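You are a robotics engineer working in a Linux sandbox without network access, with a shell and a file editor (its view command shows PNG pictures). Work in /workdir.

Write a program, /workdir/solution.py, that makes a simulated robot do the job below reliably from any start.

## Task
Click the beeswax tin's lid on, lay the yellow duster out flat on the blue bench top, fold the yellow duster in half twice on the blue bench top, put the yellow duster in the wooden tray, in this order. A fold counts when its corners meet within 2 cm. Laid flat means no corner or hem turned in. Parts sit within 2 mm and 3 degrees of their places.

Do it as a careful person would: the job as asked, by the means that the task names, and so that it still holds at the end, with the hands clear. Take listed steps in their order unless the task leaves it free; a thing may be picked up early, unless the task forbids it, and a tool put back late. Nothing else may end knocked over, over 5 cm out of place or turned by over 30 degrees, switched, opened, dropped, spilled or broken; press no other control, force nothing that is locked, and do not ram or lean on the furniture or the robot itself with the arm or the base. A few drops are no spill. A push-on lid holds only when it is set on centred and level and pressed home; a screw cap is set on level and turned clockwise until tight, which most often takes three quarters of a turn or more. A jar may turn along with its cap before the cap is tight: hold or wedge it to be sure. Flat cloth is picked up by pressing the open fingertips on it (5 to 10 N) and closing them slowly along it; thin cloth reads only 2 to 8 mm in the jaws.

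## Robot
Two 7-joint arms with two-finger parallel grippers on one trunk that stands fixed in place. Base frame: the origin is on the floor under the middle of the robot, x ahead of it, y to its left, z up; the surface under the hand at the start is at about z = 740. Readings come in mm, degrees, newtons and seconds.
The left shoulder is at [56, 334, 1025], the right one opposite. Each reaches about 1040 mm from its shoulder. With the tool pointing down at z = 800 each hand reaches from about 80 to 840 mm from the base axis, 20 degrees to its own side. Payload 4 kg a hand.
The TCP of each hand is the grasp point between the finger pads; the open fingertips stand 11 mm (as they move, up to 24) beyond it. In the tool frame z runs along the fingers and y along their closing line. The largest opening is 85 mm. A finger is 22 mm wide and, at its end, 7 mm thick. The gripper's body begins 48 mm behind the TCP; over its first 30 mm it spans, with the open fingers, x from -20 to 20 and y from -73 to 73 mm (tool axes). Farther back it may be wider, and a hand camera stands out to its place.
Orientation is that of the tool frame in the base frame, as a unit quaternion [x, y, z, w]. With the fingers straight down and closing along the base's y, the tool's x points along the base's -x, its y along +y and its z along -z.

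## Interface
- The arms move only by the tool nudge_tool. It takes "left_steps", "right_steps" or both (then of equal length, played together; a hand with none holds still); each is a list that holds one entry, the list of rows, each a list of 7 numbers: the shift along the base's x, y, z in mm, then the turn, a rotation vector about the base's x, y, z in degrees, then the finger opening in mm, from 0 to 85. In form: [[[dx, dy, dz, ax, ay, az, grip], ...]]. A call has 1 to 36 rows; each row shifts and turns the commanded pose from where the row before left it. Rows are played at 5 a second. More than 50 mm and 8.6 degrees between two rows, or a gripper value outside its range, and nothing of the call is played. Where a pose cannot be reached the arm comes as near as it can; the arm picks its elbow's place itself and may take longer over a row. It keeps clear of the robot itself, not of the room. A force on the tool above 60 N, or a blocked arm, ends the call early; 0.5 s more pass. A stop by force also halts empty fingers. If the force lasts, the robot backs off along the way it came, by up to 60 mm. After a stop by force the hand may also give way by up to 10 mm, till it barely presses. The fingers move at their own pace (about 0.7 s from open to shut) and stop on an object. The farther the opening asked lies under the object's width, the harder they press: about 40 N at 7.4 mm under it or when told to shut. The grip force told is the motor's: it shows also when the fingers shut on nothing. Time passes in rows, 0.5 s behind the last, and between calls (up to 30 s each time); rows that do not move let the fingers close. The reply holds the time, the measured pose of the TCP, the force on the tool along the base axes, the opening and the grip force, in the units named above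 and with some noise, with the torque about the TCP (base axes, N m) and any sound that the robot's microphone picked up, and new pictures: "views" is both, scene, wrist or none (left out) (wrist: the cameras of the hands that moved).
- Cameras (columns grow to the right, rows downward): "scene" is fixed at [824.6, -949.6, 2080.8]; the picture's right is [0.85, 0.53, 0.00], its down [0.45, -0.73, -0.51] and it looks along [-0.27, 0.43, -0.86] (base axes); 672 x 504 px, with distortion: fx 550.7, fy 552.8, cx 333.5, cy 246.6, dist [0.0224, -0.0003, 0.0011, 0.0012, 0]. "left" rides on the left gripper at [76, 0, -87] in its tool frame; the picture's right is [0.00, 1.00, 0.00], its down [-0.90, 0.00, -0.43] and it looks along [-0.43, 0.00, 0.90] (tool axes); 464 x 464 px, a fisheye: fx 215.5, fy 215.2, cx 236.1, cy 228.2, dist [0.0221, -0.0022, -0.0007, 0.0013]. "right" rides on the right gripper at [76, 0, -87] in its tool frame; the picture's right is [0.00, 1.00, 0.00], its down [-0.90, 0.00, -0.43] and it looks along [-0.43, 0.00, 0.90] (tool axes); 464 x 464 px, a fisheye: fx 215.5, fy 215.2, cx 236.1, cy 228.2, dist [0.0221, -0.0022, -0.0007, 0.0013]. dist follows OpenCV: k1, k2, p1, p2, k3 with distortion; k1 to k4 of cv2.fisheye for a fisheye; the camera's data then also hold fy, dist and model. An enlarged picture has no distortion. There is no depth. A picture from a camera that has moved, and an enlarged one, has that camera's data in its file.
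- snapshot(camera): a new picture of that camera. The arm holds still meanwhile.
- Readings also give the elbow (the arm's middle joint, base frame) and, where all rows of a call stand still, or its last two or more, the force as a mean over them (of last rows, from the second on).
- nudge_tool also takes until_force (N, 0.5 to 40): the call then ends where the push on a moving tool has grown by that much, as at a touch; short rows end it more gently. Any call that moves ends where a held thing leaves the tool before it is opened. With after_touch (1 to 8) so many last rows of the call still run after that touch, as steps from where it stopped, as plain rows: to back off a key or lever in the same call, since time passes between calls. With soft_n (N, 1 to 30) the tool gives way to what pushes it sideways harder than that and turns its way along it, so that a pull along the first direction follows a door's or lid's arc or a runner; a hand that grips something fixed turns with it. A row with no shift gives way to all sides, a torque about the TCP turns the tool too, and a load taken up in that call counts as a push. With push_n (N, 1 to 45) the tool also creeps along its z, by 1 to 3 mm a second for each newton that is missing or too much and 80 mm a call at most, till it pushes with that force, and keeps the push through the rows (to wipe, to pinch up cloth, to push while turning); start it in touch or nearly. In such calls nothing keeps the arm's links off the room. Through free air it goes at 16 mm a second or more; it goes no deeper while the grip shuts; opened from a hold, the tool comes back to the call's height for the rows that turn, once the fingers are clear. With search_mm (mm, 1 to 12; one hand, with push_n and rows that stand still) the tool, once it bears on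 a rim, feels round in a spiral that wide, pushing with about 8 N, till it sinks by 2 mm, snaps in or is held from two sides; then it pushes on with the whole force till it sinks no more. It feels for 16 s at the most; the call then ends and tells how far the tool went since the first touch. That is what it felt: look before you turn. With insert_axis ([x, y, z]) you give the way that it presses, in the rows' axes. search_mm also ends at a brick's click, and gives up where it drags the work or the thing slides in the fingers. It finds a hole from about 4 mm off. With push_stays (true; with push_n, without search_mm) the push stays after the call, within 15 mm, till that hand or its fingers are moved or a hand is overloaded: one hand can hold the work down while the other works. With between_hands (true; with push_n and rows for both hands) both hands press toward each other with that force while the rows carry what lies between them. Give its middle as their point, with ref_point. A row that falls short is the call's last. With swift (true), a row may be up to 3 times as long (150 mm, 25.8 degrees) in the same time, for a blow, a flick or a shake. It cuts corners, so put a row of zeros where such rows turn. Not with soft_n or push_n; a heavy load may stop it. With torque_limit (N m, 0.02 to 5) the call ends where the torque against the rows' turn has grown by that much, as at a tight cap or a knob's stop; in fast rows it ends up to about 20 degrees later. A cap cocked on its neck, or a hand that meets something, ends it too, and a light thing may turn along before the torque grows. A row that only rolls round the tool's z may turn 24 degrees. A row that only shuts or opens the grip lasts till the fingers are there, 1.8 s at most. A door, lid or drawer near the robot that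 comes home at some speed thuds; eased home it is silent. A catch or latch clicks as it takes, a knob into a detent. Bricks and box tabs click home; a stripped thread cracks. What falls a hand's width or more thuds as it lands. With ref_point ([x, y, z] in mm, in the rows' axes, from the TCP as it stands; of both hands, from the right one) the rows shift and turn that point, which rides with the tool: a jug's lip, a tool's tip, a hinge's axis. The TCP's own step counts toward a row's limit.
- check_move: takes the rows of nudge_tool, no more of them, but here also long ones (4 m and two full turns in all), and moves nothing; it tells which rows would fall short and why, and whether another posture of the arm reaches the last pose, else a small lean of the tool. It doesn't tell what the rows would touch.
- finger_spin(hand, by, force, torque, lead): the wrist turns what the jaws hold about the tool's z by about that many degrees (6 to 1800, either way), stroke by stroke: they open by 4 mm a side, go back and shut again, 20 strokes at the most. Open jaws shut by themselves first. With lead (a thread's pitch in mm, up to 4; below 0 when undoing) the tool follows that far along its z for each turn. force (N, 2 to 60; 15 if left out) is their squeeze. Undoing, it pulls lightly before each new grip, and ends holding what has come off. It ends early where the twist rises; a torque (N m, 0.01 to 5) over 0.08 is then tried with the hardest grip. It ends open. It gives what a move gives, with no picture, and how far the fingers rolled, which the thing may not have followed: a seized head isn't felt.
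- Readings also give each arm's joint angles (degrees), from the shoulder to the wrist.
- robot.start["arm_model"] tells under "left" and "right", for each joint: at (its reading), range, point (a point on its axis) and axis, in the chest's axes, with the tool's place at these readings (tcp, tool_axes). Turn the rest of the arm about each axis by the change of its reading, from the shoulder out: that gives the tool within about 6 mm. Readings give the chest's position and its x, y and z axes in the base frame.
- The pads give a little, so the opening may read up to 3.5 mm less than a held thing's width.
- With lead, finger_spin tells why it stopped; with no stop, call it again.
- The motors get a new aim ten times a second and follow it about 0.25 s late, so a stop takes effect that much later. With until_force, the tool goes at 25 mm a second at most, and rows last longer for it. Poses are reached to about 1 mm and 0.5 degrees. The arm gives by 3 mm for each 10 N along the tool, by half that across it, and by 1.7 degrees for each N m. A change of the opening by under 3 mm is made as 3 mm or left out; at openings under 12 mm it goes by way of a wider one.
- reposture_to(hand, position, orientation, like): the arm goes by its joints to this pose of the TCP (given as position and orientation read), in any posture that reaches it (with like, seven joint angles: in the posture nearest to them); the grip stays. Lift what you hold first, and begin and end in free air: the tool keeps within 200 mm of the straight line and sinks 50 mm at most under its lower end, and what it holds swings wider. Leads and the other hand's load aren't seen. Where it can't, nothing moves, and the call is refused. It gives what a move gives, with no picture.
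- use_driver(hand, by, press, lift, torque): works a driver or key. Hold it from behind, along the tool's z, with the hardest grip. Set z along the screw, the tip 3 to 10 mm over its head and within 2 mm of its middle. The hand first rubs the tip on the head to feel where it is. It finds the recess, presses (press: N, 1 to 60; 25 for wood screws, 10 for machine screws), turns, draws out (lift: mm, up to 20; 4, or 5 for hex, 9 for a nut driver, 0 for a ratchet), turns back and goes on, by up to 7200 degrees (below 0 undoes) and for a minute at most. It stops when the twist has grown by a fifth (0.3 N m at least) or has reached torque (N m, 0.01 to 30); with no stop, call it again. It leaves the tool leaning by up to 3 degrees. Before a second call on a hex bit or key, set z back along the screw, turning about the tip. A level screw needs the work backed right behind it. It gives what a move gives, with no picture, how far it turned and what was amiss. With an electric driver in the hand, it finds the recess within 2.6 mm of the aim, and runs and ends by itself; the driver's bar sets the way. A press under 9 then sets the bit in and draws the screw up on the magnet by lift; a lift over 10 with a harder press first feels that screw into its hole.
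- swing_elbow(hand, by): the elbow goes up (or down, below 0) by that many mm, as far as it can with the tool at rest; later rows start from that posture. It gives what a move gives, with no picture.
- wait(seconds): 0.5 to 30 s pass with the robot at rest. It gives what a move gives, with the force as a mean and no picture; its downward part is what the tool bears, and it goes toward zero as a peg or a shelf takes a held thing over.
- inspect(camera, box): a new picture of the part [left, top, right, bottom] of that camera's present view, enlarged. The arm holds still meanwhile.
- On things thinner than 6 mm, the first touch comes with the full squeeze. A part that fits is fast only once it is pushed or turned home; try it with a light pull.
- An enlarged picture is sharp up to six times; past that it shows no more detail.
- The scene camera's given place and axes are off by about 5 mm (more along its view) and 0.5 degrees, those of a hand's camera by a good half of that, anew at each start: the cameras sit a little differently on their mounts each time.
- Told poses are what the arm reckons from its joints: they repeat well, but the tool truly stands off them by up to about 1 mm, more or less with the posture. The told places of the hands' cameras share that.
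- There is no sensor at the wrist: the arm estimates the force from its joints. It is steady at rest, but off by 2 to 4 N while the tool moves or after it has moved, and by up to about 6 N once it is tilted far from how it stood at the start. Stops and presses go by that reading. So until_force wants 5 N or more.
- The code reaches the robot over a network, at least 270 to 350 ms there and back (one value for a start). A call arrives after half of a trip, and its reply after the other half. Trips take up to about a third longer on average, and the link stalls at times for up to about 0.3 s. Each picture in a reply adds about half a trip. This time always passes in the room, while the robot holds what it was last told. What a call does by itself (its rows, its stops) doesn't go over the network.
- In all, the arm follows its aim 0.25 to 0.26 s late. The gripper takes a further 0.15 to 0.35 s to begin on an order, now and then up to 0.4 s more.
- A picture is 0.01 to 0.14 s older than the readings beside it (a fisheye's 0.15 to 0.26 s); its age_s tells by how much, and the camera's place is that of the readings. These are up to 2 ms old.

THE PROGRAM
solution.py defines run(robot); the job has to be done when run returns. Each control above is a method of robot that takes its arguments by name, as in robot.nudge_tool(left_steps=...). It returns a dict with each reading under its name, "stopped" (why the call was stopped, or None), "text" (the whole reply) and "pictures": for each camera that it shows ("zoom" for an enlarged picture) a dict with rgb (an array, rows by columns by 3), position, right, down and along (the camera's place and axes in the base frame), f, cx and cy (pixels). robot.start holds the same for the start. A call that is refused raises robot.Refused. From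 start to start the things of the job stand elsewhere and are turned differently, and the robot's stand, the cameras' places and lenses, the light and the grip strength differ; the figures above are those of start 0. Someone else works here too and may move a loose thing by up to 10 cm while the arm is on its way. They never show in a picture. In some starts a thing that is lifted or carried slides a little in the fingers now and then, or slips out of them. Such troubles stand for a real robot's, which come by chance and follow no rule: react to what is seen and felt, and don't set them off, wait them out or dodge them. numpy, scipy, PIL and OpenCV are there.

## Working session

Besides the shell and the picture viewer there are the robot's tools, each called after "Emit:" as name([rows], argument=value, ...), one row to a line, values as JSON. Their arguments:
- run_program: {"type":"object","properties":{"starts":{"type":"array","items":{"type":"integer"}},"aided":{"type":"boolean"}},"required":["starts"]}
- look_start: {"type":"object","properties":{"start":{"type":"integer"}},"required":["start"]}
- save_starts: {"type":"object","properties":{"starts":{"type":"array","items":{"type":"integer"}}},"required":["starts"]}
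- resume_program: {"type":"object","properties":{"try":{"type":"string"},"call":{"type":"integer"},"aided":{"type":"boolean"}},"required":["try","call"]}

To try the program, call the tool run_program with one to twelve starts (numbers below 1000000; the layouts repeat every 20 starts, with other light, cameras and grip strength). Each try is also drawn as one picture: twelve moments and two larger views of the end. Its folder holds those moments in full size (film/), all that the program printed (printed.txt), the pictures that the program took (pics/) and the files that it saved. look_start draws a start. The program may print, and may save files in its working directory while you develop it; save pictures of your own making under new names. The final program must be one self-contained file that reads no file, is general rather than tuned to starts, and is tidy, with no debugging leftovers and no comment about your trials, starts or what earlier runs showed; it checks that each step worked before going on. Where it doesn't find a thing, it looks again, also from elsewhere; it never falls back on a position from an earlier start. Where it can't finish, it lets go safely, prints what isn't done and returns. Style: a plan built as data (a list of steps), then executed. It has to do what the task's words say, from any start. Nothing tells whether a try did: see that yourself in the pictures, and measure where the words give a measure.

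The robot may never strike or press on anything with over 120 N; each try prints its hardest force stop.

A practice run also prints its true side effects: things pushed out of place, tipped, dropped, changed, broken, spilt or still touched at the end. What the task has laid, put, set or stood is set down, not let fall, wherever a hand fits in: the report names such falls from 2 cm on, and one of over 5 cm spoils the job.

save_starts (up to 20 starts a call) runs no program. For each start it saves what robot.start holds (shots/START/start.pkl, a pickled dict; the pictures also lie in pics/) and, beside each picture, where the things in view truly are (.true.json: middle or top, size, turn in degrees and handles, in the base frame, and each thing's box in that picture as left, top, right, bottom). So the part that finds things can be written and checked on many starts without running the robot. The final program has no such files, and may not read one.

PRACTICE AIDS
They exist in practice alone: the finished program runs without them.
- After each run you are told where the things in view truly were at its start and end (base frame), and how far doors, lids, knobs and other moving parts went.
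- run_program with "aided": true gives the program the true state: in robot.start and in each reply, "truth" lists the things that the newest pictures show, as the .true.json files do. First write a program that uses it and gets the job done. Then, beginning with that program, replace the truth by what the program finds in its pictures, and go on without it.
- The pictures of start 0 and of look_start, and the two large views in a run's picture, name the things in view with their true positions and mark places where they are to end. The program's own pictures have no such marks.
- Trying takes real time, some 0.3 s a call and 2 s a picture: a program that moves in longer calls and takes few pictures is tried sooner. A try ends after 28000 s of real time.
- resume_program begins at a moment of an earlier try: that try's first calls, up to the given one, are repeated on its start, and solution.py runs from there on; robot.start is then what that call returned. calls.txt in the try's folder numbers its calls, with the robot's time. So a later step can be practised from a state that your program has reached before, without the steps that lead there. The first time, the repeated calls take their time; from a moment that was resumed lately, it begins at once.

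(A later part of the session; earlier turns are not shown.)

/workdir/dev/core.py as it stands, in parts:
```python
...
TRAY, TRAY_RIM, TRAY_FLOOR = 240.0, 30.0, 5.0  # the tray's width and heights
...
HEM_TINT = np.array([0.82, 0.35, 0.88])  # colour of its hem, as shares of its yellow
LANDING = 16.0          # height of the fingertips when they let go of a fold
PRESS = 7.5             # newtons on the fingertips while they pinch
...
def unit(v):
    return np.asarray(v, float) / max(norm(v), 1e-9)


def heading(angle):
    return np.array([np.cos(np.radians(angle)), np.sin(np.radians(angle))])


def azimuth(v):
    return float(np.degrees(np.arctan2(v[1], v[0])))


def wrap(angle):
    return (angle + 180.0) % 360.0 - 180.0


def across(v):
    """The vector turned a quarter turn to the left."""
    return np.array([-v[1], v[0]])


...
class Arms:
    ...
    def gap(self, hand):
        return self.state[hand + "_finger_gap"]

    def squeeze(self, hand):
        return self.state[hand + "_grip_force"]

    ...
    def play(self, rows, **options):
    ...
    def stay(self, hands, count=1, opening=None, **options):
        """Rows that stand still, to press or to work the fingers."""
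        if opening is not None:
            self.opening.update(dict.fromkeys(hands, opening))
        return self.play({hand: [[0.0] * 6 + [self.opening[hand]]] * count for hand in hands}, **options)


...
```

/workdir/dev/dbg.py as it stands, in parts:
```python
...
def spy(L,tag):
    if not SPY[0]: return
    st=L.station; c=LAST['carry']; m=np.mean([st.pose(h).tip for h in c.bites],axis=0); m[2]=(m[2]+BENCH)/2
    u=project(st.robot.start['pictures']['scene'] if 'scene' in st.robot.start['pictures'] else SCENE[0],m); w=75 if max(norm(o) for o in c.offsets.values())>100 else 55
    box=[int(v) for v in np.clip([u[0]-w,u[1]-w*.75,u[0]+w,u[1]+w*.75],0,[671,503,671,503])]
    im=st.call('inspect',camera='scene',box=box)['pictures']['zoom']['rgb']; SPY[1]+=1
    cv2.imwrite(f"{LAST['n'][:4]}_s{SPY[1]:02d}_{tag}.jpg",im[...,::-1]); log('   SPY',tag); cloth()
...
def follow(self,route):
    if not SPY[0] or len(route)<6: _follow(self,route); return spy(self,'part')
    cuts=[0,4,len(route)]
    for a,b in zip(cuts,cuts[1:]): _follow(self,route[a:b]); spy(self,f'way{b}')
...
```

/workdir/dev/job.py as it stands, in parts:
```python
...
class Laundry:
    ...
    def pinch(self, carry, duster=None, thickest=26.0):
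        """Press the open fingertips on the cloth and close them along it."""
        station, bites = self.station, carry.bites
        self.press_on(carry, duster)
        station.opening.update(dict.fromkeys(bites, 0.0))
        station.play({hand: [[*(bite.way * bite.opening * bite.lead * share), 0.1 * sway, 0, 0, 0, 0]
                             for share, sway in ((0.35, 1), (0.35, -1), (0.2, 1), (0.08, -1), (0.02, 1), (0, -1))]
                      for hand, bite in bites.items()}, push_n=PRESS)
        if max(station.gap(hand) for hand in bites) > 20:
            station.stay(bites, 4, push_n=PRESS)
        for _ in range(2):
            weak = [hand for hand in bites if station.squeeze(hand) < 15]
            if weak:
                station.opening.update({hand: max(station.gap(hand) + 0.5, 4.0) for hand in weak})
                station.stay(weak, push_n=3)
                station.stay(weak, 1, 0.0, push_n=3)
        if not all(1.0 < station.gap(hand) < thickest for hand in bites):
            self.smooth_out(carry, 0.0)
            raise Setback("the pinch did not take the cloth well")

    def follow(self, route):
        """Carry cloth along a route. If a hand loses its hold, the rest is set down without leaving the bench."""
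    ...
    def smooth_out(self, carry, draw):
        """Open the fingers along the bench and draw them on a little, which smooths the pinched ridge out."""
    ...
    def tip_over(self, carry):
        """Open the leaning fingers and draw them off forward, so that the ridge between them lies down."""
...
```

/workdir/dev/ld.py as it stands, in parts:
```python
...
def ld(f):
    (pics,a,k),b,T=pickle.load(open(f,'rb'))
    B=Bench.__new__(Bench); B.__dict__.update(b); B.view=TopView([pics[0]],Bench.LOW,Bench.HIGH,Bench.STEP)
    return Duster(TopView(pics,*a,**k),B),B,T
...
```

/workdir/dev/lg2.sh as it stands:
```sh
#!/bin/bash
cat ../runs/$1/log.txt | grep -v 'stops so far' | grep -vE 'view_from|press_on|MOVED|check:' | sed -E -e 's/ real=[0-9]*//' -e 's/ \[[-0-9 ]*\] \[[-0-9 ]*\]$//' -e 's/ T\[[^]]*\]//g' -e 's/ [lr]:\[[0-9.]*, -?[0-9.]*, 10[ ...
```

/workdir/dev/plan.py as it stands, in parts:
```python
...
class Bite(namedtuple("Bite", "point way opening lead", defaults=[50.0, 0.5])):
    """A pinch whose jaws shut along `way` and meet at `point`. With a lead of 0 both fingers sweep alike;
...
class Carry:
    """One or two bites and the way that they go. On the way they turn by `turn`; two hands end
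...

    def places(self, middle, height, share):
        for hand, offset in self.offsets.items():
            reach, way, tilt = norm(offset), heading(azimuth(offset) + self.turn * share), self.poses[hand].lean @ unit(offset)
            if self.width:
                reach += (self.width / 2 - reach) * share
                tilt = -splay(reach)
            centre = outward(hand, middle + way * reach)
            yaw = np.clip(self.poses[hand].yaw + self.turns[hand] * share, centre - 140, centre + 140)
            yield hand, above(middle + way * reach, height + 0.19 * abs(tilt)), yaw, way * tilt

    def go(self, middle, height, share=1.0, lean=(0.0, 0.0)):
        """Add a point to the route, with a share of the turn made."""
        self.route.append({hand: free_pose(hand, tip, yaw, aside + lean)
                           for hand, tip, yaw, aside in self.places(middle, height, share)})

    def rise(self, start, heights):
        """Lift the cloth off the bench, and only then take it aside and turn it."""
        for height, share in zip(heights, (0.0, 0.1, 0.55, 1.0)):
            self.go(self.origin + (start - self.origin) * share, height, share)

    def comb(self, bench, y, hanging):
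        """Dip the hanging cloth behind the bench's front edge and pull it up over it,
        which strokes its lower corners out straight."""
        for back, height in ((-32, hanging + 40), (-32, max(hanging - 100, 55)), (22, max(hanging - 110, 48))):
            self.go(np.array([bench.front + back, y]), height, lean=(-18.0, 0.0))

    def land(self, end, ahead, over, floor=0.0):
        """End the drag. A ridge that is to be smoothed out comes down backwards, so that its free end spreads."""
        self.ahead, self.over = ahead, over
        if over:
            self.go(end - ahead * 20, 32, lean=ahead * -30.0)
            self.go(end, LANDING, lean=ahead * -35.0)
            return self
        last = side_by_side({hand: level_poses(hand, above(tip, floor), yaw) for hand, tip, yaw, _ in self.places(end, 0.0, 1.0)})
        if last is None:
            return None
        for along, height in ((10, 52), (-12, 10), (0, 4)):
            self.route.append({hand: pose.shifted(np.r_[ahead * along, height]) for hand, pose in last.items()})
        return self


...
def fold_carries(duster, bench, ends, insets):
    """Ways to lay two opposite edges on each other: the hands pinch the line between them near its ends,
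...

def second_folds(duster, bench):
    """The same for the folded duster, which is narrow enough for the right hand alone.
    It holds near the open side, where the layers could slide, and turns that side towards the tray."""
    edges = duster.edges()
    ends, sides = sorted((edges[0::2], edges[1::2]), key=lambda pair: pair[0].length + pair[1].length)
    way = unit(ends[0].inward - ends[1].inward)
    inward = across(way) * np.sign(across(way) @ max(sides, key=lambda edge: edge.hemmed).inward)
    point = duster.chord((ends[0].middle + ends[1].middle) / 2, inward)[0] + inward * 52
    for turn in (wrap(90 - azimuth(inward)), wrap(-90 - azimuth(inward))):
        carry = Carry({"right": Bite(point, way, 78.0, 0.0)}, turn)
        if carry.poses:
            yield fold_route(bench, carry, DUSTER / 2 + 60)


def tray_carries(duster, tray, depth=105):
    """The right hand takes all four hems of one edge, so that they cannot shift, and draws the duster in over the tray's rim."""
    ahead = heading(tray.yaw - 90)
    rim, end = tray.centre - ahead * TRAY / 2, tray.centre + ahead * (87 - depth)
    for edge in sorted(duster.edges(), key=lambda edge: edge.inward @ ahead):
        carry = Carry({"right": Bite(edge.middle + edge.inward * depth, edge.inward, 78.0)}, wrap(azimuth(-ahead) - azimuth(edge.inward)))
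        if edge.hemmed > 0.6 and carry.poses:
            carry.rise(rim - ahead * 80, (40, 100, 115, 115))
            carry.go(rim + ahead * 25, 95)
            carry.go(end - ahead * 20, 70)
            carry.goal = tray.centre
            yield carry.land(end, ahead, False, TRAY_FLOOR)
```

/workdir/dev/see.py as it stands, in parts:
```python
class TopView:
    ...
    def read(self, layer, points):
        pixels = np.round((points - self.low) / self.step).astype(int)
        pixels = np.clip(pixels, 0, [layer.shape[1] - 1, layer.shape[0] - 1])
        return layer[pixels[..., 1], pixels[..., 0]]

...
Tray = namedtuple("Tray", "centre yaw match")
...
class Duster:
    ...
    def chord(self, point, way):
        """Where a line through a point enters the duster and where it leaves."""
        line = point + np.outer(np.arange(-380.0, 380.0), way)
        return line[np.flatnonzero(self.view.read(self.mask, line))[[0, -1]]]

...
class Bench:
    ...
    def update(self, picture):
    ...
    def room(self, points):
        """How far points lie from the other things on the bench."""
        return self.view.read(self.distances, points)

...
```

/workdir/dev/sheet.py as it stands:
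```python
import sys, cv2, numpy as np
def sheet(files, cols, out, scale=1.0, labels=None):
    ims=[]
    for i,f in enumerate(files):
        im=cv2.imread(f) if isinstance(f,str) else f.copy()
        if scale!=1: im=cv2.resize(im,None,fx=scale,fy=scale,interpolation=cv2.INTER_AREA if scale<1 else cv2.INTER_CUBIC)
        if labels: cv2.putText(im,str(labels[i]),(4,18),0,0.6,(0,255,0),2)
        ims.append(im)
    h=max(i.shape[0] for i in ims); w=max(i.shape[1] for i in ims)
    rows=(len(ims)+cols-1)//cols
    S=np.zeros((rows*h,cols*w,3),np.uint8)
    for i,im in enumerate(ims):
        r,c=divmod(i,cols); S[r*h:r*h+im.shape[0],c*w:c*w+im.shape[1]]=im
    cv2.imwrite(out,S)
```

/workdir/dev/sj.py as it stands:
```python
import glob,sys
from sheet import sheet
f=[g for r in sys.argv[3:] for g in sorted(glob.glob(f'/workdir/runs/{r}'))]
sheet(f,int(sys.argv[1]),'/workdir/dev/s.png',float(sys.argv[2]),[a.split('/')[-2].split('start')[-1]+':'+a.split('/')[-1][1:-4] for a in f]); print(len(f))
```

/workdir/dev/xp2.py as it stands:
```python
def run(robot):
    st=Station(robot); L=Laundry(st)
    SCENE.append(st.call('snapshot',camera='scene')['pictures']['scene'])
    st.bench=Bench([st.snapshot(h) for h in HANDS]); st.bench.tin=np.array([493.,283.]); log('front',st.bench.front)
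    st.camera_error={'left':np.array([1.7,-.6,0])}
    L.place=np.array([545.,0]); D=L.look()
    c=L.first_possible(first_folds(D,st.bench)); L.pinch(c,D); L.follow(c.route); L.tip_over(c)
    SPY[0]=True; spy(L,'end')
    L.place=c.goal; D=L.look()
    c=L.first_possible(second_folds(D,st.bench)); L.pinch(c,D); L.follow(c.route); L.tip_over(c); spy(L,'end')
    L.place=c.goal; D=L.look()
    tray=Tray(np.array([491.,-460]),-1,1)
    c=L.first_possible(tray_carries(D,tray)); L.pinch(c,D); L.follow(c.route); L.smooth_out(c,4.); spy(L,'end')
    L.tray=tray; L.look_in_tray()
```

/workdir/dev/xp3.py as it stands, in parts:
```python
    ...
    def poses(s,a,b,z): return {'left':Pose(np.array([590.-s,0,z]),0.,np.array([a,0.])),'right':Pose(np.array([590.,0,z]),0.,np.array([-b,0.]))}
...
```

View /workdir/dev/s.png

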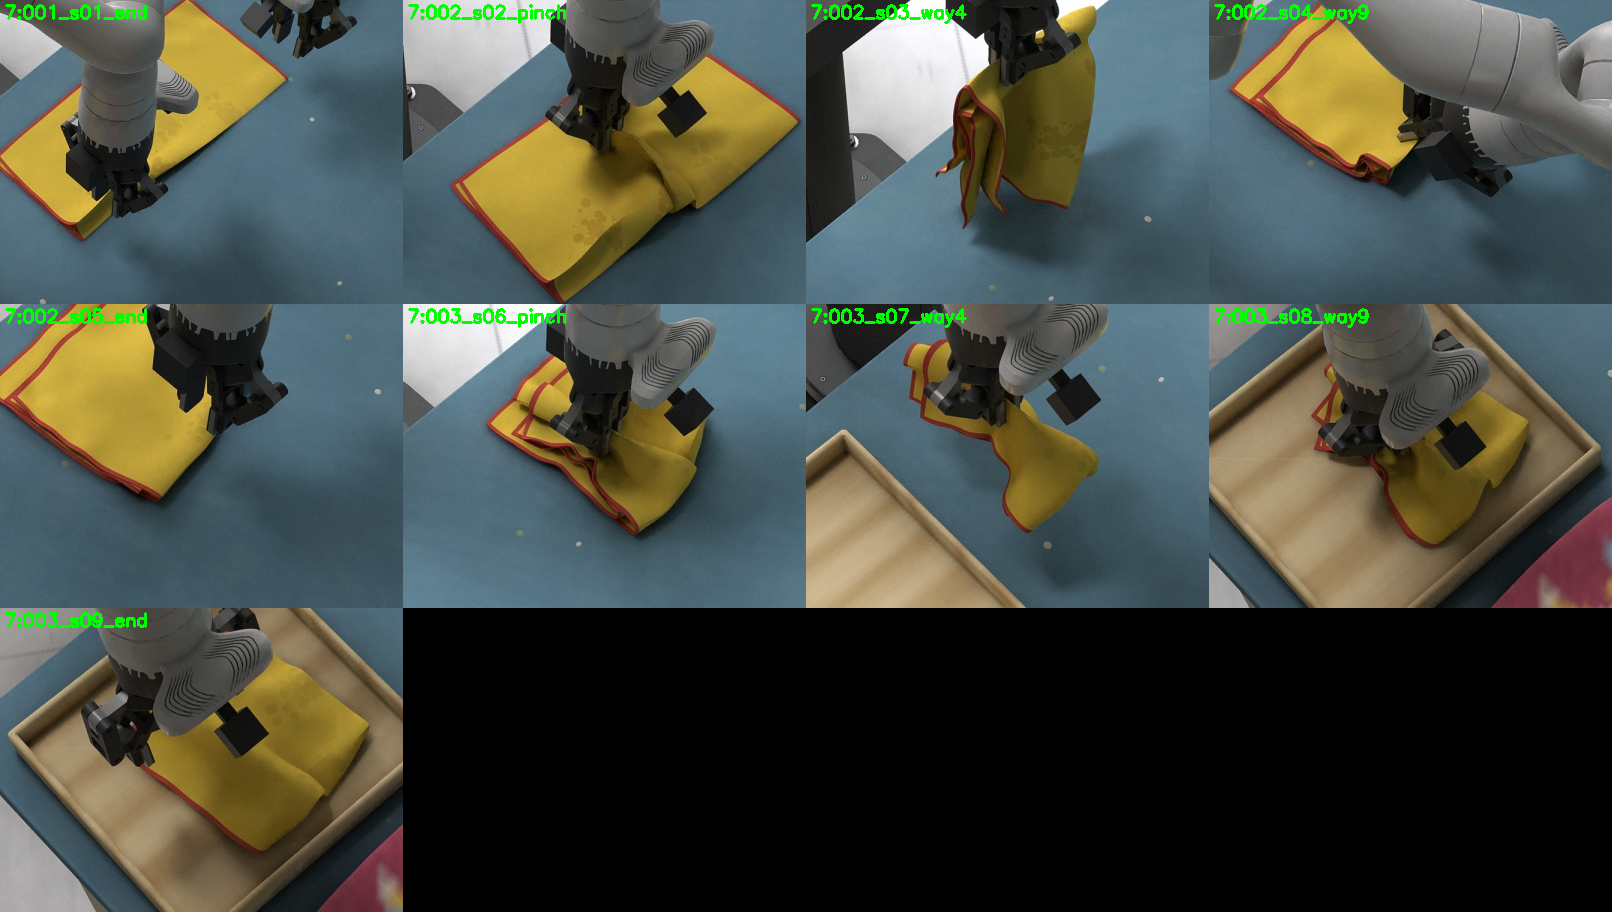

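```bash
cd /workdir/dev
python3 - <<'E'
s=open('job.py').read()
a=s.index("        for _ in range(2):\n            weak"); b=s.index("        if not all(1.0 < station.gap")
s=s[:a]+'''        for rise in (3.0, 0.0):
            weak = [hand for hand in bites if station.squeeze(hand) < 15]
            if weak:
                station.opening.update({hand: max(station.gap(hand) + 0.5, 4.0) for hand in weak})
                station.stay(weak)
                station.opening.update(dict.fromkeys(weak, 0.0))
                station.play({hand: [[0, 0, by, 0, 0, 0, 0] for by in (rise, 0, 0, 0)] for hand in weak})
'''+s[b:]
open('job.py','w').write(s)
s=open('plan.py').read()
a=s.index('def second_folds'); 
s=s[:a]+'''def second_folds(duster, bench):
    """The same for the folded duster, which is narrow enough for the right hand alone.
    The drag ends in a bend to the right, so that the new fold faces the tray."""
    edges = duster.edges()
    ends = min(edges[0::2], edges[1::2], key=lambda ends: ends[0].length + ends[1].length)
    way = unit(ends[0].inward - ends[1].inward)
    middle = duster.chord((ends[0].middle + ends[1].middle) / 2, across(way)).mean(axis=0)
    angles = np.array([0.0, -22.5, -45.0, -67.5, -90.0])
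    bend = np.array([bench.front + 45, -110.0]) + 110 * heading(angles + 90).T
    swept = np.concatenate([bend + heading(angles + 90).T * side for side in (-80, 0, 90)] + [bend[-1] - [[0, 130], [80, 130]]])
    y = max(np.arange(-150.0, 200.0, 10), key=lambda y: min(bench.room(swept + [0, y]).min(), 50) - 0.01 * abs(y - 40))
    for turn in sorted((wrap(-azimuth(way)), wrap(-azimuth(-way))), key=lambda turn: abs(turn - 45)):
        carry = Carry({"right": Bite(middle, way, 78.0, 0.0)}, turn)
        if carry.poses:
            carry.rise(np.array([bench.front + 80, y]), (100, 175, 180, 180))
            carry.comb(bench, y, 135)
            for point, angle in zip(bend, angles):
                carry.go(point + [0, y], 45, veer=angle)
            end = bend[-1] + [0, y - 70]
            carry.goal = end + [0, 50]
            yield carry.land(end, heading(-90), True, veer=-90)


def tray_carries(duster, tray):
    """The right hand takes the last fold and draws the duster in over the tray's rim, low enough for it never to hang."""
    ahead = heading(tray.yaw - 90)
    rim, end = tray.centre - ahead * TRAY / 2, tray.centre + ahead * 45
    edge = min(duster.edges(), key=lambda edge: edge.inward @ ahead)
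    carry = Carry({"right": Bite(edge.middle + edge.inward * 45, edge.inward, 56.0)}, wrap(azimuth(-ahead) - azimuth(edge.inward)))
    if carry.poses:
        lean = ahead * -30.0
        carry.go(carry.origin + ahead * 15, 30, 0.3, lean / 2)
        carry.go(rim - ahead * 45, 58, lean=lean)
        carry.go(rim + ahead * 40, 58, lean=lean)
        carry.go(end - ahead * 50, 45, lean=lean)
        carry.goal = tray.centre
        yield carry.land(end, ahead, True, TRAY_FLOOR)
'''
s=s.replace('''    def places(self, middle, height, share):''','''    def places(self, middle, height, share, veer=0.0):''')
s=s.replace("self.poses[hand].yaw + self.turns[hand] * share, centre","self.poses[hand].yaw + self.turns[hand] * share + veer, centre")
s=s.replace('''lean=(0.0, 0.0)):
        """Add a point''','''lean=(0.0, 0.0), veer=0.0):
        """Add a point''').replace("in self.places(middle, height, share)})","in self.places(middle, height, share, veer)})")
s=s.replace("def land(self, end, ahead, over, floor=0.0):","def land(self, end, ahead, over, floor=0.0, veer=0.0):")
s=s.replace("32, lean=ahead * -30.0)","32 + floor, lean=ahead * -30.0, veer=veer)").replace("LANDING, lean=ahead * -35.0)","LANDING + floor, lean=ahead * -35.0, veer=veer)")
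open('plan.py','w').write(s)
s=open('xp2.py').read()
s=s.replace("L.smooth_out(c,4.)","L.tip_over(c)")
open('xp2.py','w').write(s)
s=open('dbg.py').read()
s=s.replace("cuts=[0,4,len(route)]","cuts=[0,3,len(route)] if len(route)==6 else [0,4,8,len(route)]")
open('dbg.py','w').write(s)
E
./mk.sh core.py see.py plan.py job.py draw.py dbg.py xp2.py; cat ld.py; cat > t9.py <<'E'
from ld import *
D,b,t=ld('/workdir/runs/036_start7/x002_look.pkl')
c=next(second_folds(D,b))
for r in c.route: print(r)
D,b,t=ld('/workdir/runs/036_start7/x003_look.pkl')
c=next(tray_carries(D,Tray(np.array([491.,-460]),-1,1)))
print(c.poses)
for r in c.route: print(r)
E
python3 t9.py
```

```text
import sys,glob,pickle,time; sys.path.insert(0,'/workdir')
from solution import *
np.set_printoptions(precision=0, suppress=True, linewidth=200)
def ld(f):
    (pics,a,k),b,T=pickle.load(open(f,'rb'))
    B=Bench.__new__(Bench); B.__dict__.update(b); B.view=TopView([pics[0]],Bench.LOW,Bench.HIGH,Bench.STEP)
    return Duster(TopView(pics,*a,**k),B),B,T
def files(*specs):
    f=[]
    for r in specs:
        r,*rg=r.split(':'); g=sorted(glob.glob(f'/workdir/runs/{r}/x*look.pkl'))
        f+=[g[int(i)-1] for i in rg[0].split(',')] if len(rg)==1 else g[int(rg[0])-1:int(rg[1])] if rg else g
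    return f
def up(im): return np.ascontiguousarray(im.transpose(1,0,2)[::-1,::-1])
def grid(ims,cols,size,labels,out='/workdir/dev/s.png'):
    rows=(len(ims)+cols-1)//cols; o=np.zeros((rows*size[1],cols*size[0],3),np.uint8)
    for i,(im,l) in enumerate(zip(ims,labels)):
        k=min(size[0]/im.shape[1],size[1]/im.shape[0],1); im=cv2.resize(im,None,fx=k,fy=k,interpolation=cv2.INTER_AREA); cv2.putText(im,l,(2,14),0,0.5,(255,255,255),2)
        y,x=i//cols*size[1],i%cols*size[0]; o[y:y+im.shape[0],x:x+im.shape[1]]=im[:size[1],:size[0]]
    cv2.imwrite(out,o[...,::-1])
def lab(f): return f.split('/')[-2].split('start')[-1]+':'+f.split('/')[-1][1:4]
{'right': Pose(tip=array([468., -28., 840.]), yaw=np.float64(0.14705275084568825), lean=array([0., 0.]))}
{'right': Pose(tip=array([463., -22., 915.]), yaw=np.float64(9.132347475761122), lean=array([0., 0.]))}
{'right': Pose(tip=array([441.,   9., 920.]), yaw=np.float64(49.56617373788058), lean=array([0., 0.]))}
{'right': Pose(tip=array([418.,  40., 920.]), yaw=np.float64(90.00000000000003), lean=array([0., 0.]))}
{'right': Pose(tip=array([306.,  40., 915.]), yaw=np.float64(90.00000000000003), lean=array([-18.,   0.]))}
{'right': Pose(tip=array([306.,  40., 795.]), yaw=np.float64(90.00000000000003), lean=array([-18.,   0.]))}
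{'right': Pose(tip=array([360.,  40., 788.]), yaw=np.float64(90.00000000000003), lean=array([-18.,   0.]))}
{'right': Pose(tip=array([383.,  40., 785.]), yaw=np.float64(90.00000000000003), lean=array([0., 0.]))}
{'right': Pose(tip=array([425.,  32., 785.]), yaw=np.float64(67.50000000000003), lean=array([0., 0.]))}
{'right': Pose(tip=array([461.,   8., 785.]), yaw=np.float64(45.00000000000003), lean=array([0., 0.]))}
{'right': Pose(tip=array([485., -28., 785.]), yaw=np.float64(22.50000000000003), lean=array([0., 0.]))}
{'right': Pose(tip=array([493., -70., 785.]), yaw=np.float64(2.842170943040401e-14), lean=array([0., 0.]))}
{'right': Pose(tip=array([ 493., -120.,  772.]), yaw=np.float64(2.842170943040401e-14), lean=array([-0., 30.]))}
{'right': Pose(tip=array([ 493., -140.,  756.]), yaw=np.float64(2.842170943040401e-14), lean=array([-0., 35.]))}
{'right': Pose(tip=array([ 468., -108.,  740.]), yaw=5.983770219796739, lean=array([0., 0.]))}
{'right': Pose(tip=array([465., -95., 770.]), yaw=np.float64(3.8886391538577216), lean=array([ 0., 15.]))}
{'right': Pose(tip=array([ 494., -295.,  798.]), yaw=np.float64(-0.9999999999999858), lean=array([ 1., 30.]))}
{'right': Pose(tip=array([ 492., -380.,  798.]), yaw=np.float64(-0.9999999999999858), lean=array([ 1., 30.]))}
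{'right': Pose(tip=array([ 491., -455.,  785.]), yaw=np.float64(-0.9999999999999858), lean=array([ 1., 30.]))}
{'right': Pose(tip=array([ 491., -485.,  777.]), yaw=np.float64(-0.9999999999999858), lean=array([ 1., 30.]))}
{'right': Pose(tip=array([ 490., -505.,  761.]), yaw=np.float64(-0.9999999999999858), lean=array([ 1., 35.]))}
```

Emit:
resume_program(try="020_start7", call=101, aided=true)

```text
start 7: the program ran to its end; ended at 332 s after 76 calls; force stops 0; side effects: none; picture: runs/037_start7/film.png
truly, at the start (base frame, mm): beeswax tin middle [493.0, 283.0, 754.0], turned -9.0 degrees; beeswax lid middle [410.0, 443.0, 745.0], turned 58.0 degrees; yellow duster middle [425.0, -65.0, 759.0], its own corners [[462.0, -10.0, 741.0], [544.0, -85.0, 741.0], [397.0, -27.0, 789.0], [397.0, 20.0, 741.0]], 22% lying open; blue bench top top [628.0, -10.0, 740.0], turned -90.0 degrees; duster tray top [491.0, -460.0, 745.0], turned -91.0 degrees; pink t-shirt middle [798.0, 425.0, 776.0], its own corners (two of the hem, then the upper outer ends) [[728.0, 423.0, 746.0], [789.0, 424.0, 746.0], [828.0, 329.0, 745.0], [741.0, 506.0, 749.0]], the middle of its top edge [883.0, 427.0, 747.0], 19% lying open; wash basket middle [793.0, 420.0, 777.0], turned -90.0 degrees
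truly, at the end (base frame, mm): beeswax tin middle [493.0, 283.0, 754.0], turned -9.0 degrees; beeswax lid middle [410.0, 443.0, 745.0], turned 58.0 degrees; yellow duster middle [502.0, -441.0, 754.0], its own corners [[439.0, -351.0, 746.0], [465.0, -344.0, 774.0], [468.0, -346.0, 765.0], [457.0, -371.0, 760.0]], 26% lying open; blue bench top top [628.0, -10.0, 740.0], turned -90.0 degrees; duster tray top [491.0, -460.0, 745.0], turned -91.0 degrees; wooden tray middle [491.0, -460.0, 755.0], turned -91.0 degrees; folded pink t-shirt middle [755.0, -435.0, 771.0], turned -89.0 degrees
```

```bash
cd /workdir/dev; ./lg2.sh 037_start7 200; cat ../runs/037_start7/printed.txt; python3 sj.py 4 0.6 "037_start7/x*.jpg"
```

```text
front 338.0
   SEEN x001_look #9 area 1.06 hemmed 1.00 flaps [] flat 1 once 0 twice 0 [333.4 337.  334.3 338. ] [ 383.2 -156.4  719.9 -143.   701.8  190.8  364.1  176.4]
   cloth [[384, -153, 748], [714, -145, 745], [700, 188, 741], [367, 171, 748]] top 749.0 open 1.0 DIST [330, 333, 334, 324, 465, 469]
   CARRY over True turn -4 width 0 left bite [531.5 159.6] az -176 yaw -86 lean [ 0. -0.] -> [520. 116. 756.] yaw -90; right bite [ 549.4 -131.9] az -176 yaw 94 lean [-0.  0.] -> [ 520. -176.  756.] y
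[pinch] t=223.8 #16 l:[532.5, 158.3, 765.7] F[-0.2, -0.5, 7.1] g3.3/3.8 r:[549.2, -131.5, 765.3] F[-1.5, 0.6, 8.6] g3.9/5.4
[pinch] t=225.8 #17 l:[532.4, 158.3, 766.1] F[0.4, -0.1, 0.4] g4.5/0.1 r:[549.1, -131.4, 765.7] F[0.5, 0.5, -0.6] g4.8/0.9
[pinch] t=227.5 #18 l:[532.3, 158.4, 765.8] F[0.6, -1.4, 2.6] g2.7/20.5 r:[549.4, -131.9, 765.4] F[-0.5, 1.5, 2.3] g3.6/20.9
[follow] t=233.6 #19 l:[533.0, 117.3, 773.4] F[1.2, -1.1, 1.7] g2.4/20.9 r:[532.9, -176.9, 772.6] F[-0.6, -0.5, -0.8] g3.6/20.4
[tip_over] t=235.0 #20 l:[532.5, 116.9, 773.0] F[1.0, -0.9, 1.7] g22.8/0.0 r:[533.2, -177.3, 773.2] F[-0.7, -0.9, -0.7] g23.7/0.1
[tip_over] t=237.6 #21 l:[558.7, 117.3, 857.3] F[-2.1, -0.9, -0.3] g22.5/0.1 r:[559.8, -177.9, 856.7] F[-0.2, 0.6, -1.5] g23.7/0.1
   SPY end
   cloth [[390, -189, 743], [387, -196, 741], [386, 138, 741], [390, 134, 750]] top 769.0 open 0.49 DIST [8, 334, 11, 323, 327, 330]
   SEEN x002_look #28 area 0.52 hemmed 0.67 flaps [] flat 0 once 1 twice 0 [337.6 150.5 338.6 167.4] [ 392.1 -197.6  542.6 -196.9  555.4  141.4  388.1  140. ]
   cloth [[390, -189, 743], [387, -196, 741], [386, 138, 741], [390, 134, 750]] top 769.0 open 0.49 DIST [8, 334, 11, 323, 327, 330]
   CARRY over True turn 90 width 0 right bite [469.  -28.4] az 90 yaw -0 lean [ 0. -0.] -> [ 493. -140.  756.] yaw 0;
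[pinch] t=261.0 #34 r:[469.5, -26.6, 765.7] F[-0.4, 0.4, 7.7] g3.6/8.2
[pinch] t=263.1 #35 r:[469.4, -26.4, 766.0] F[-0.5, 0.2, 0.6] g3.9/1.6
[pinch] t=264.7 #36 r:[469.1, -26.9, 765.8] F[-0.3, 0.4, 4.3] g3.3/21.1
   SPY pinch
   cloth [[399, -159, 743], [399, -169, 741], [393, 110, 741], [397, 101, 751]] top 778.0 open 0.39 DIST [10, 279, 14, 260, 269, 270]
[follow] t=268.9 #38 r:[417.5, 39.6, 939.4] F[-1.2, -1.1, -0.1] g3.3/20.5
   SPY way4
   cloth [[452, -16, 784], [418, -12, 756], [411, -14, 765], [380, -19, 783]] top 947.0 open 0.08 DIST [44, 12, 36, 72, 45, 47]
[follow] t=273.0 #40 r:[383.2, 39.3, 808.4] F[-1.3, 0.9, -0.9] g3.3/21.1
   SPY way8
   cloth [[331, -34, 691], [310, -21, 663], [310, -33, 677], [292, -30, 694]] top 820.0 open 0.14 DIST [37, 18, 25, 39, 25, 37]
[follow] t=276.9 #42 r:[492.0, -152.5, 775.7] F[0.2, 0.4, -0.8] g3.3/20.7
   SPY way14
   cloth [[413, -14, 741], [431, 13, 741], [419, 1, 744], [421, -7, 755]] top 793.0 open 0.24 DIST [32, 17, 14, 18, 16, 26]
[tip_over] t=279.0 #44 r:[492.3, -152.5, 775.7] F[0.2, 0.3, -0.9] g23.1/0.0
[tip_over] t=281.4 #45 r:[492.7, -179.9, 858.9] F[-0.9, 0.6, -1.4] g23.1/0.1
   SPY end
   cloth [[413, -14, 741], [431, 13, 741], [419, 1, 744], [421, -8, 755]] top 783.0 open 0.25 DIST [32, 17, 14, 17, 16, 27]
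   SEEN x003_look #49 area 0.27 hemmed 0.55 flaps [19] flat 0 once 0 twice 1 [184.9 157.8 146.1 151. ] [ 410.2 -169.8  566.9 -152.   581.8   -6.6  432.2   13.8]
   cloth [[413, -14, 741], [431, 13, 741], [419, 1, 744], [421, -8, 755]] top 783.0 open 0.25 DIST [32, 17, 14, 17, 16, 27]
   CARRY over True turn -4 width 0 right bite [ 487.9 -128.3] az 93 yaw 3 lean [0. 0.] -> [ 490.2 -505.   761. ] yaw -1;
[pinch] t=299.1 #55 r:[490.3, -127.6, 767.2] F[-0.4, -1.0, 9.7] g6.3/10.5
[pinch] t=301.6 #56 r:[490.8, -128.3, 768.6] F[-0.8, 0.1, -0.7] g6.3/0.6
[pinch] t=303.2 #57 r:[489.7, -128.0, 767.3] F[0.6, -0.8, 6.5] g3.3/21.2
   SPY pinch
   cloth [[415, -9, 741], [435, 19, 741], [423, 8, 743], [426, -5, 756]] top 783.0 open 0.21 DIST [34, 16, 19, 19, 19, 30]
[follow] t=307.5 #59 r:[489.8, -390.1, 813.2] F[0.6, 0.1, -0.8] g2.4/20.1
   SPY way3
   cloth [[443, -238, 741], [468, -215, 741], [467, -229, 744], [461, -256, 753]] top 832.0 open 0.23 DIST [34, 14, 29, 28, 26, 43]
[follow] t=309.9 #61 r:[490.5, -519.1, 780.6] F[-0.8, 0.2, -0.2] g2.4/20.5
   SPY way6
   cloth [[439, -351, 746], [465, -344, 774], [468, -346, 765], [457, -371, 760]] top 801.0 open 0.25 DIST [39, 10, 28, 30, 35, 31]
[tip_over] t=311.9 #63 r:[490.1, -518.5, 779.8] F[-0.3, -0.2, -0.6] g22.5/0.0
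[tip_over] t=314.3 #64 r:[489.5, -544.7, 864.3] F[-0.6, 0.1, -1.8] g22.5/0.0
   SPY end
   cloth [[439, -351, 746], [465, -344, 774], [468, -346, 765], [457, -371, 760]] top 797.0 open 0.26 DIST [39, 10, 28, 30, 35, 31]
   SEEN x004_look #76 area 0.32 hemmed 0.31 flaps [51, 45, 11] flat 0 once 0 twice 0 [170.5 149.9 181.2 183.6] [ 407.6 -516.1  554.  -548.1  620.5 -379.5  439.5 -348.7]
   cloth [[439, -351, 746], [465, -344, 774], [468, -346, 765], [457, -371, 760]] top 797.0 open 0.26 DIST [39, 10, 28, 30, 35, 31]
   IN TRAY False
   cloth [[439, -351, 746], [465, -344, 774], [468, -346, 765], [457, -371, 760]] top 797.0 open 0.26 DIST [39, 10, 28, 30, 35, 31]
10
```

View /workdir/dev/s.png

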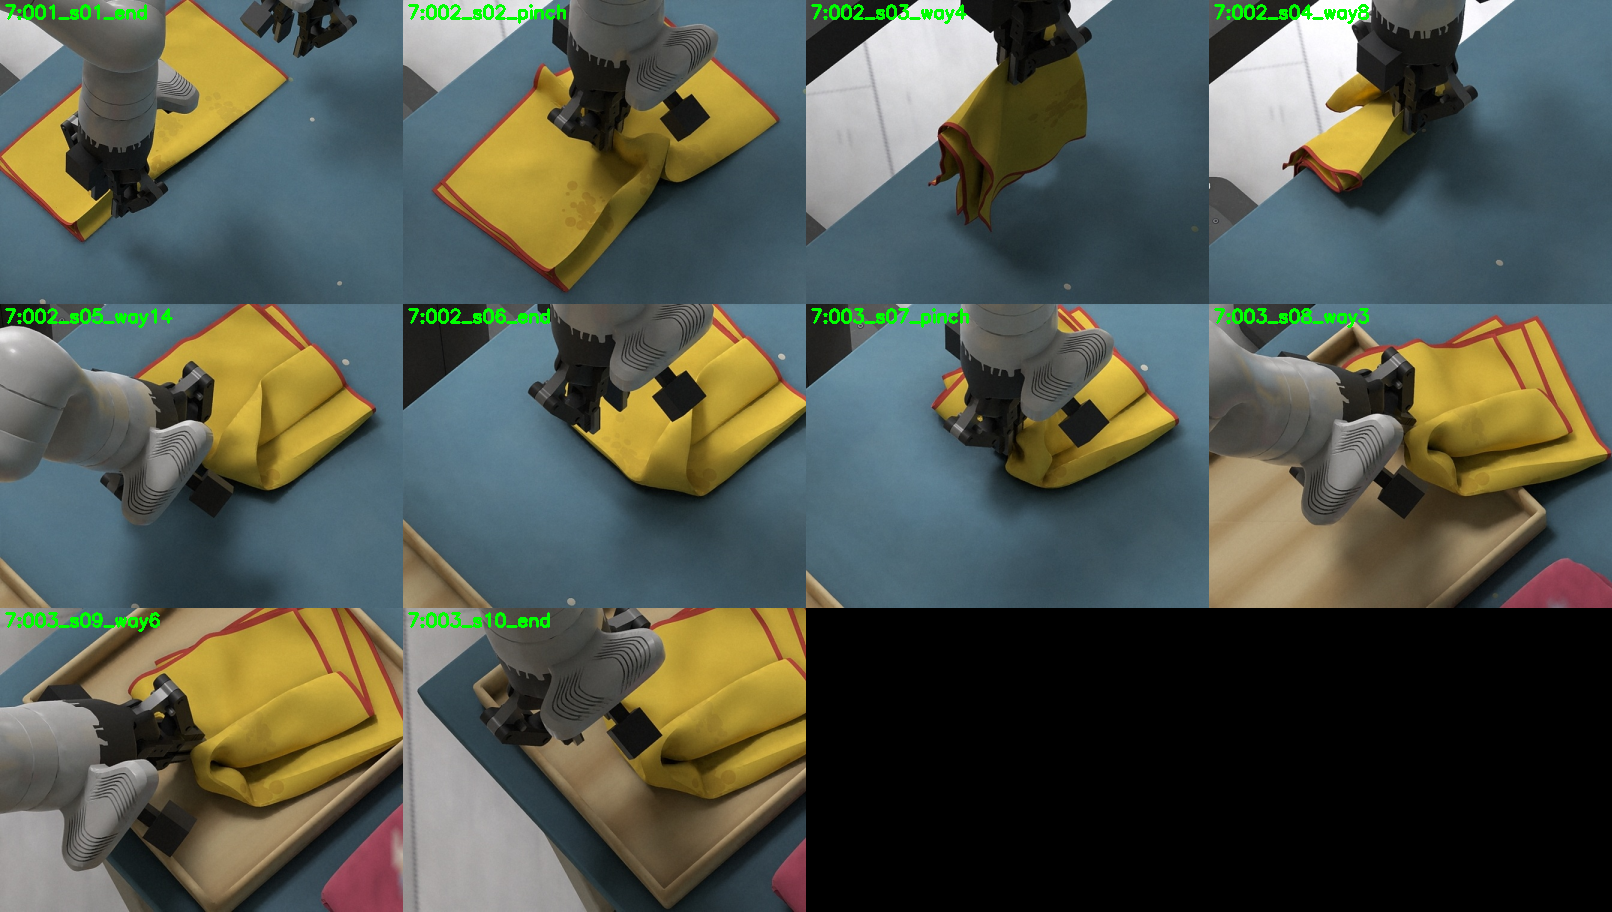

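```bash
cd /workdir/dev
grep -n -A6 "^def second_folds" ../runs/033_start7/solution.py; python3 - <<'E'
s=open('plan.py').read()
a=s.index('def second_folds'); 
s=s[:a]+'''def second_folds(duster, bench):
    edges = duster.edges()
    return fold_carries(duster, bench, min(edges[0::2], edges[1::2], key=lambda ends: ends[0].length + ends[1].length), (24, 36))


def tray_carries(duster, tray, ahead=heading(0)):
    """The right hand pinches a ridge through all four layers, near their corners, and sets it down with the hems trailing."""
    edges = duster.edges()
    rear = max(edges, key=lambda edge: edge.inward @ ahead)
    side = max((edge for edge in edges if abs(edge.inward @ rear.inward) < 0.5), key=lambda edge: edge.hemmed)
    point = rear.middle + rear.inward * 42 - side.inward * 20
    way = heading(tray.yaw)
    carry = Carry({"right": Bite(point, -rear.inward, 78.0)}, wrap(tray.yaw - azimuth(rear.inward)))
    if carry.poses:
        end = tray.centre - way * 32 - heading(azimuth(side.inward) + carry.turn) * 20
        carry.rise(end - way * 45, (60, 110, 115, 110))
        for back, height in ((45, 75), (15, 25), (0, TRAY_FLOOR + 5)):
            carry.go(end - way * back, height)
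        carry.goal = tray.centre
        yield carry
'''
s=s.replace("def places(self, middle, height, share, veer=0.0):","def places(self, middle, height, share):").replace(" * share + veer, centre"," * share, centre")
s=s.replace("lean=(0.0, 0.0), veer=0.0):","lean=(0.0, 0.0)):").replace("share, veer)})","share)})").replace("floor=0.0, veer=0.0):","floor=0.0):").replace(", veer=veer)",")")
open('plan.py','w').write(s)
s=open('xp2.py').read()
s=s.replace("L.follow(c.route); L.tip_over(c); spy(L,'end')\n    L.tray","L.follow(c.route); L.smooth_out(c,6.); spy(L,'end')\n    L.tray")
open('xp2.py','w').write(s)
s=open('dbg.py').read()
s=s.replace("cuts=[0,3,len(route)] if len(route)==6 else [0,4,8,len(route)]","cuts=[0,4,len(route)]")
open('dbg.py','w').write(s)
E
./mk.sh core.py see.py plan.py job.py draw.py dbg.py xp2.py; tail -3 xp2.py; cat > t9.py <<'E'
from ld import *
D,b,t=ld('/workdir/runs/036_start7/x002_look.pkl')
for c in second_folds(D,b):
  print(c.bites,c.poses,c.turn)
  for r in c.route[-4:]: print(r)
D,b,t=ld('/workdir/runs/036_start7/x003_look.pkl')
c=next(tray_carries(D,Tray(np.array([491.,-460]),-1,1)))
print(c.poses)
for r in c.route: print(r)
E
python3 t9.py
```

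```text
836:def second_folds(duster, bench):
837-    edges = duster.edges()
838-    yield from fold_carries(duster, bench, min(edges[0::2], edges[1::2], key=lambda ends: ends[0].length + ends[1].length), (20, 50))
839-
840-
841-def tray_carry(duster, tray):
842-    """The right hand takes the folded duster by the corner where its folds meet, which holds all layers together,
    tray=Tray(np.array([491.,-460]),-1,1)
    c=L.first_possible(tray_carries(D,tray)); L.pinch(c,D); L.follow(c.route); L.smooth_out(c,6.); spy(L,'end')
    L.tray=tray; L.look_in_tray()
{'left': Bite(point=array([420., -29.]), way=array([-0.,  1.]), opening=78.0, lead=0.0), 'right': Bite(point=array([529., -28.]), way=array([-0.,  1.]), opening=78.0, lead=0.0)} {'left': Pose(tip=array([420., -29., 735.]), yaw=0.14705275084568825, lean=array([0., 0.])), 'right': Pose(tip=array([529., -28., 741.]), yaw=0.14705275084568825, lean=array([-30.,  -0.]))} -90.14705275084566
{'left': Pose(tip=array([306.,  -5., 795.]), yaw=np.float64(-90.0), lean=array([-18.,   0.])), 'right': Pose(tip=array([ 306., -114.,  801.]), yaw=np.float64(-90.0), lean=array([-18.,  30.]))}
{'left': Pose(tip=array([360.,  -5., 788.]), yaw=np.float64(-90.0), lean=array([-18.,   0.])), 'right': Pose(tip=array([ 360., -114.,  794.]), yaw=np.float64(-90.0), lean=array([-18.,  30.]))}
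{'left': Pose(tip=array([500.,  -5., 772.]), yaw=np.float64(-90.0), lean=array([-30.,   0.])), 'right': Pose(tip=array([ 500., -114.,  778.]), yaw=np.float64(-90.0), lean=array([-30.,  30.]))}
{'left': Pose(tip=array([520.,  -5., 756.]), yaw=np.float64(-90.0), lean=array([-30.,  -4.])), 'right': Pose(tip=array([ 520., -114.,  762.]), yaw=np.float64(-90.0), lean=array([-35.,  30.]))}
{'left': Bite(point=array([529., -28.]), way=array([-0.,  1.]), opening=78.0, lead=0.0), 'right': Bite(point=array([420., -29.]), way=array([-0.,  1.]), opening=78.0, lead=0.0)} {'left': Pose(tip=array([529., -28., 735.]), yaw=0.14705275084568825, lean=array([0., 0.])), 'right': Pose(tip=array([420., -29., 741.]), yaw=0.14705275084568825, lean=array([30.,  0.]))} 89.85294724915434
{'left': Pose(tip=array([306.,  -6., 795.]), yaw=np.float64(86.2501357422627), lean=array([-18.,   0.])), 'right': Pose(tip=array([ 306., -115.,  801.]), yaw=np.float64(90.0), lean=array([-18.,  30.]))}
{'left': Pose(tip=array([360.,  -6., 788.]), yaw=np.float64(90.0), lean=array([-18.,   0.])), 'right': Pose(tip=array([ 360., -115.,  794.]), yaw=np.float64(90.0), lean=array([-18.,  30.]))}
{'left': Pose(tip=array([500.,  -6., 772.]), yaw=np.float64(90.0), lean=array([-30.,   0.])), 'right': Pose(tip=array([ 500., -115.,  778.]), yaw=np.float64(90.0), lean=array([-30.,  30.]))}
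{'left': Pose(tip=array([520.,  -6., 756.]), yaw=np.float64(90.0), lean=array([-30.,  -4.])), 'right': Pose(tip=array([ 520., -115.,  762.]), yaw=np.float64(90.0), lean=array([-35.,  30.]))}
{'right': Pose(tip=array([449., -65., 735.]), yaw=90.73379417632191, lean=array([-0.,  0.]))}
{'right': Pose(tip=array([410., -66., 800.]), yaw=np.float64(90.73379417632191), lean=array([0., 0.]))}
{'right': Pose(tip=array([ 411., -107.,  850.]), yaw=np.float64(90.56041475868972), lean=array([0., 0.]))}
{'right': Pose(tip=array([ 413., -293.,  855.]), yaw=np.float64(89.78020737934486), lean=array([0., 0.]))}
{'right': Pose(tip=array([ 415., -479.,  850.]), yaw=np.float64(89.0), lean=array([0., 0.]))}
{'right': Pose(tip=array([ 415., -479.,  815.]), yaw=np.float64(89.0), lean=array([0., 0.]))}
{'right': Pose(tip=array([ 445., -479.,  765.]), yaw=np.float64(89.0), lean=array([0., 0.]))}
{'right': Pose(tip=array([ 460., -479.,  750.]), yaw=np.float64(89.0), lean=array([0., 0.]))}
```

```bash
cd /workdir/dev; sed -i 's/(24, 36))/(28, 32))/; s/lean=ahead \* -30.0)/lean=ahead * -18.0)/; s/lean=ahead \* -35.0)/lean=ahead * -22.0)/' plan.py; sed -i 's/LANDING = 16.0 /LANDING = 14.0 /' core.py; ./mk.sh core.py see.py plan.py job.py draw.py dbg.py xp2.py; python3 t9.py | head -3
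```

```text
{'left': Bite(point=array([416., -29.]), way=array([-0.,  1.]), opening=78.0, lead=0.0), 'right': Bite(point=array([525., -28.]), way=array([-0.,  1.]), opening=78.0, lead=0.0)} {'left': Pose(tip=array([416., -29., 735.]), yaw=0.14705275084568825, lean=array([0., 0.])), 'right': Pose(tip=array([525., -28., 741.]), yaw=0.14705275084568825, lean=array([-30.,  -0.]))} -90.14705275084566
{'left': Pose(tip=array([306.,  -6., 795.]), yaw=np.float64(-90.0), lean=array([-18.,   0.])), 'right': Pose(tip=array([ 306., -114.,  801.]), yaw=np.float64(-90.0), lean=array([-18.,  30.]))}
{'left': Pose(tip=array([360.,  -6., 788.]), yaw=np.float64(-90.0), lean=array([-18.,   0.])), 'right': Pose(tip=array([ 360., -114.,  794.]), yaw=np.float64(-90.0), lean=array([-18.,  30.]))}
```

Emit:
resume_program(try="020_start7", call=101, aided=true)

```text
start 7: the program crashed; ended at 275 s after 43 calls; force stops 0; side effects: none; picture: runs/038_start7/film.png
truly, at the start (base frame, mm): beeswax tin middle [493.0, 283.0, 754.0], turned -9.0 degrees; beeswax lid middle [410.0, 443.0, 745.0], turned 58.0 degrees; yellow duster middle [425.0, -65.0, 759.0], its own corners [[462.0, -10.0, 741.0], [544.0, -85.0, 741.0], [397.0, -27.0, 789.0], [397.0, 20.0, 741.0]], 22% lying open; blue bench top top [628.0, -10.0, 740.0], turned -90.0 degrees; duster tray top [491.0, -460.0, 745.0], turned -91.0 degrees; pink t-shirt middle [798.0, 425.0, 776.0], its own corners (two of the hem, then the upper outer ends) [[728.0, 423.0, 746.0], [789.0, 424.0, 746.0], [828.0, 329.0, 745.0], [741.0, 506.0, 749.0]], the middle of its top edge [883.0, 427.0, 747.0], 19% lying open; wash basket middle [793.0, 420.0, 777.0], turned -90.0 degrees
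truly, at the end (base frame, mm): beeswax tin middle [493.0, 283.0, 754.0], turned -9.0 degrees; beeswax lid middle [410.0, 443.0, 745.0], turned 58.0 degrees; yellow duster middle [466.0, -49.0, 745.0], its own corners [[392.0, 28.0, 747.0], [369.0, 9.0, 741.0], [389.0, 28.0, 743.0], [397.0, 29.0, 742.0]], 26% lying open; blue bench top top [628.0, -10.0, 740.0], turned -90.0 degrees; duster tray top [491.0, -460.0, 745.0], turned -91.0 degrees; wooden tray middle [491.0, -460.0, 755.0], turned -91.0 degrees; folded pink t-shirt middle [755.0, -435.0, 771.0], turned -89.0 degrees; folded pink t-shirt middle [765.0, -431.0, 750.0], turned -91.0 degrees
Traceback (most recent call last):
  File "solution.py", line 1398, in run
    c=L.first_possible(second_folds(D,st.bench)); L.pinch(c,D); L.follow(c.route); L.tip_over(c); spy(L,'end')
                                                                                   ~~~~~~~~~~^^^
  File "solution.py", line 1191, in tip_over
    station.move({hand: [pose.shifted(np.r_[carry.ahead * 34, 10]), free_pose(hand, pose.tip + np.r_[carry.ahead * 40, 80], pose.yaw)]
    ~~~~~~~~~~~~^^^^^^^^^^^^^^^^^^^^^^^^^^^^^^^^^^^^^^^^^^^^^^^^^^^^^^^^^^^^^^^^^^^^^^^^^^^^^^^^^^^^^^^^^^^^^^^^^^^^^^^^^^^^^^^^^^^^^^
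  File "solution.py", line 236, in move
    raise Setback(reply["stopped"] or "an arm fell short of its goal")
<run_path>.Setback: stopped in row 1 (left hand): the arm was blocked (hand on the other arm); the commanded pose is now the measured one
```

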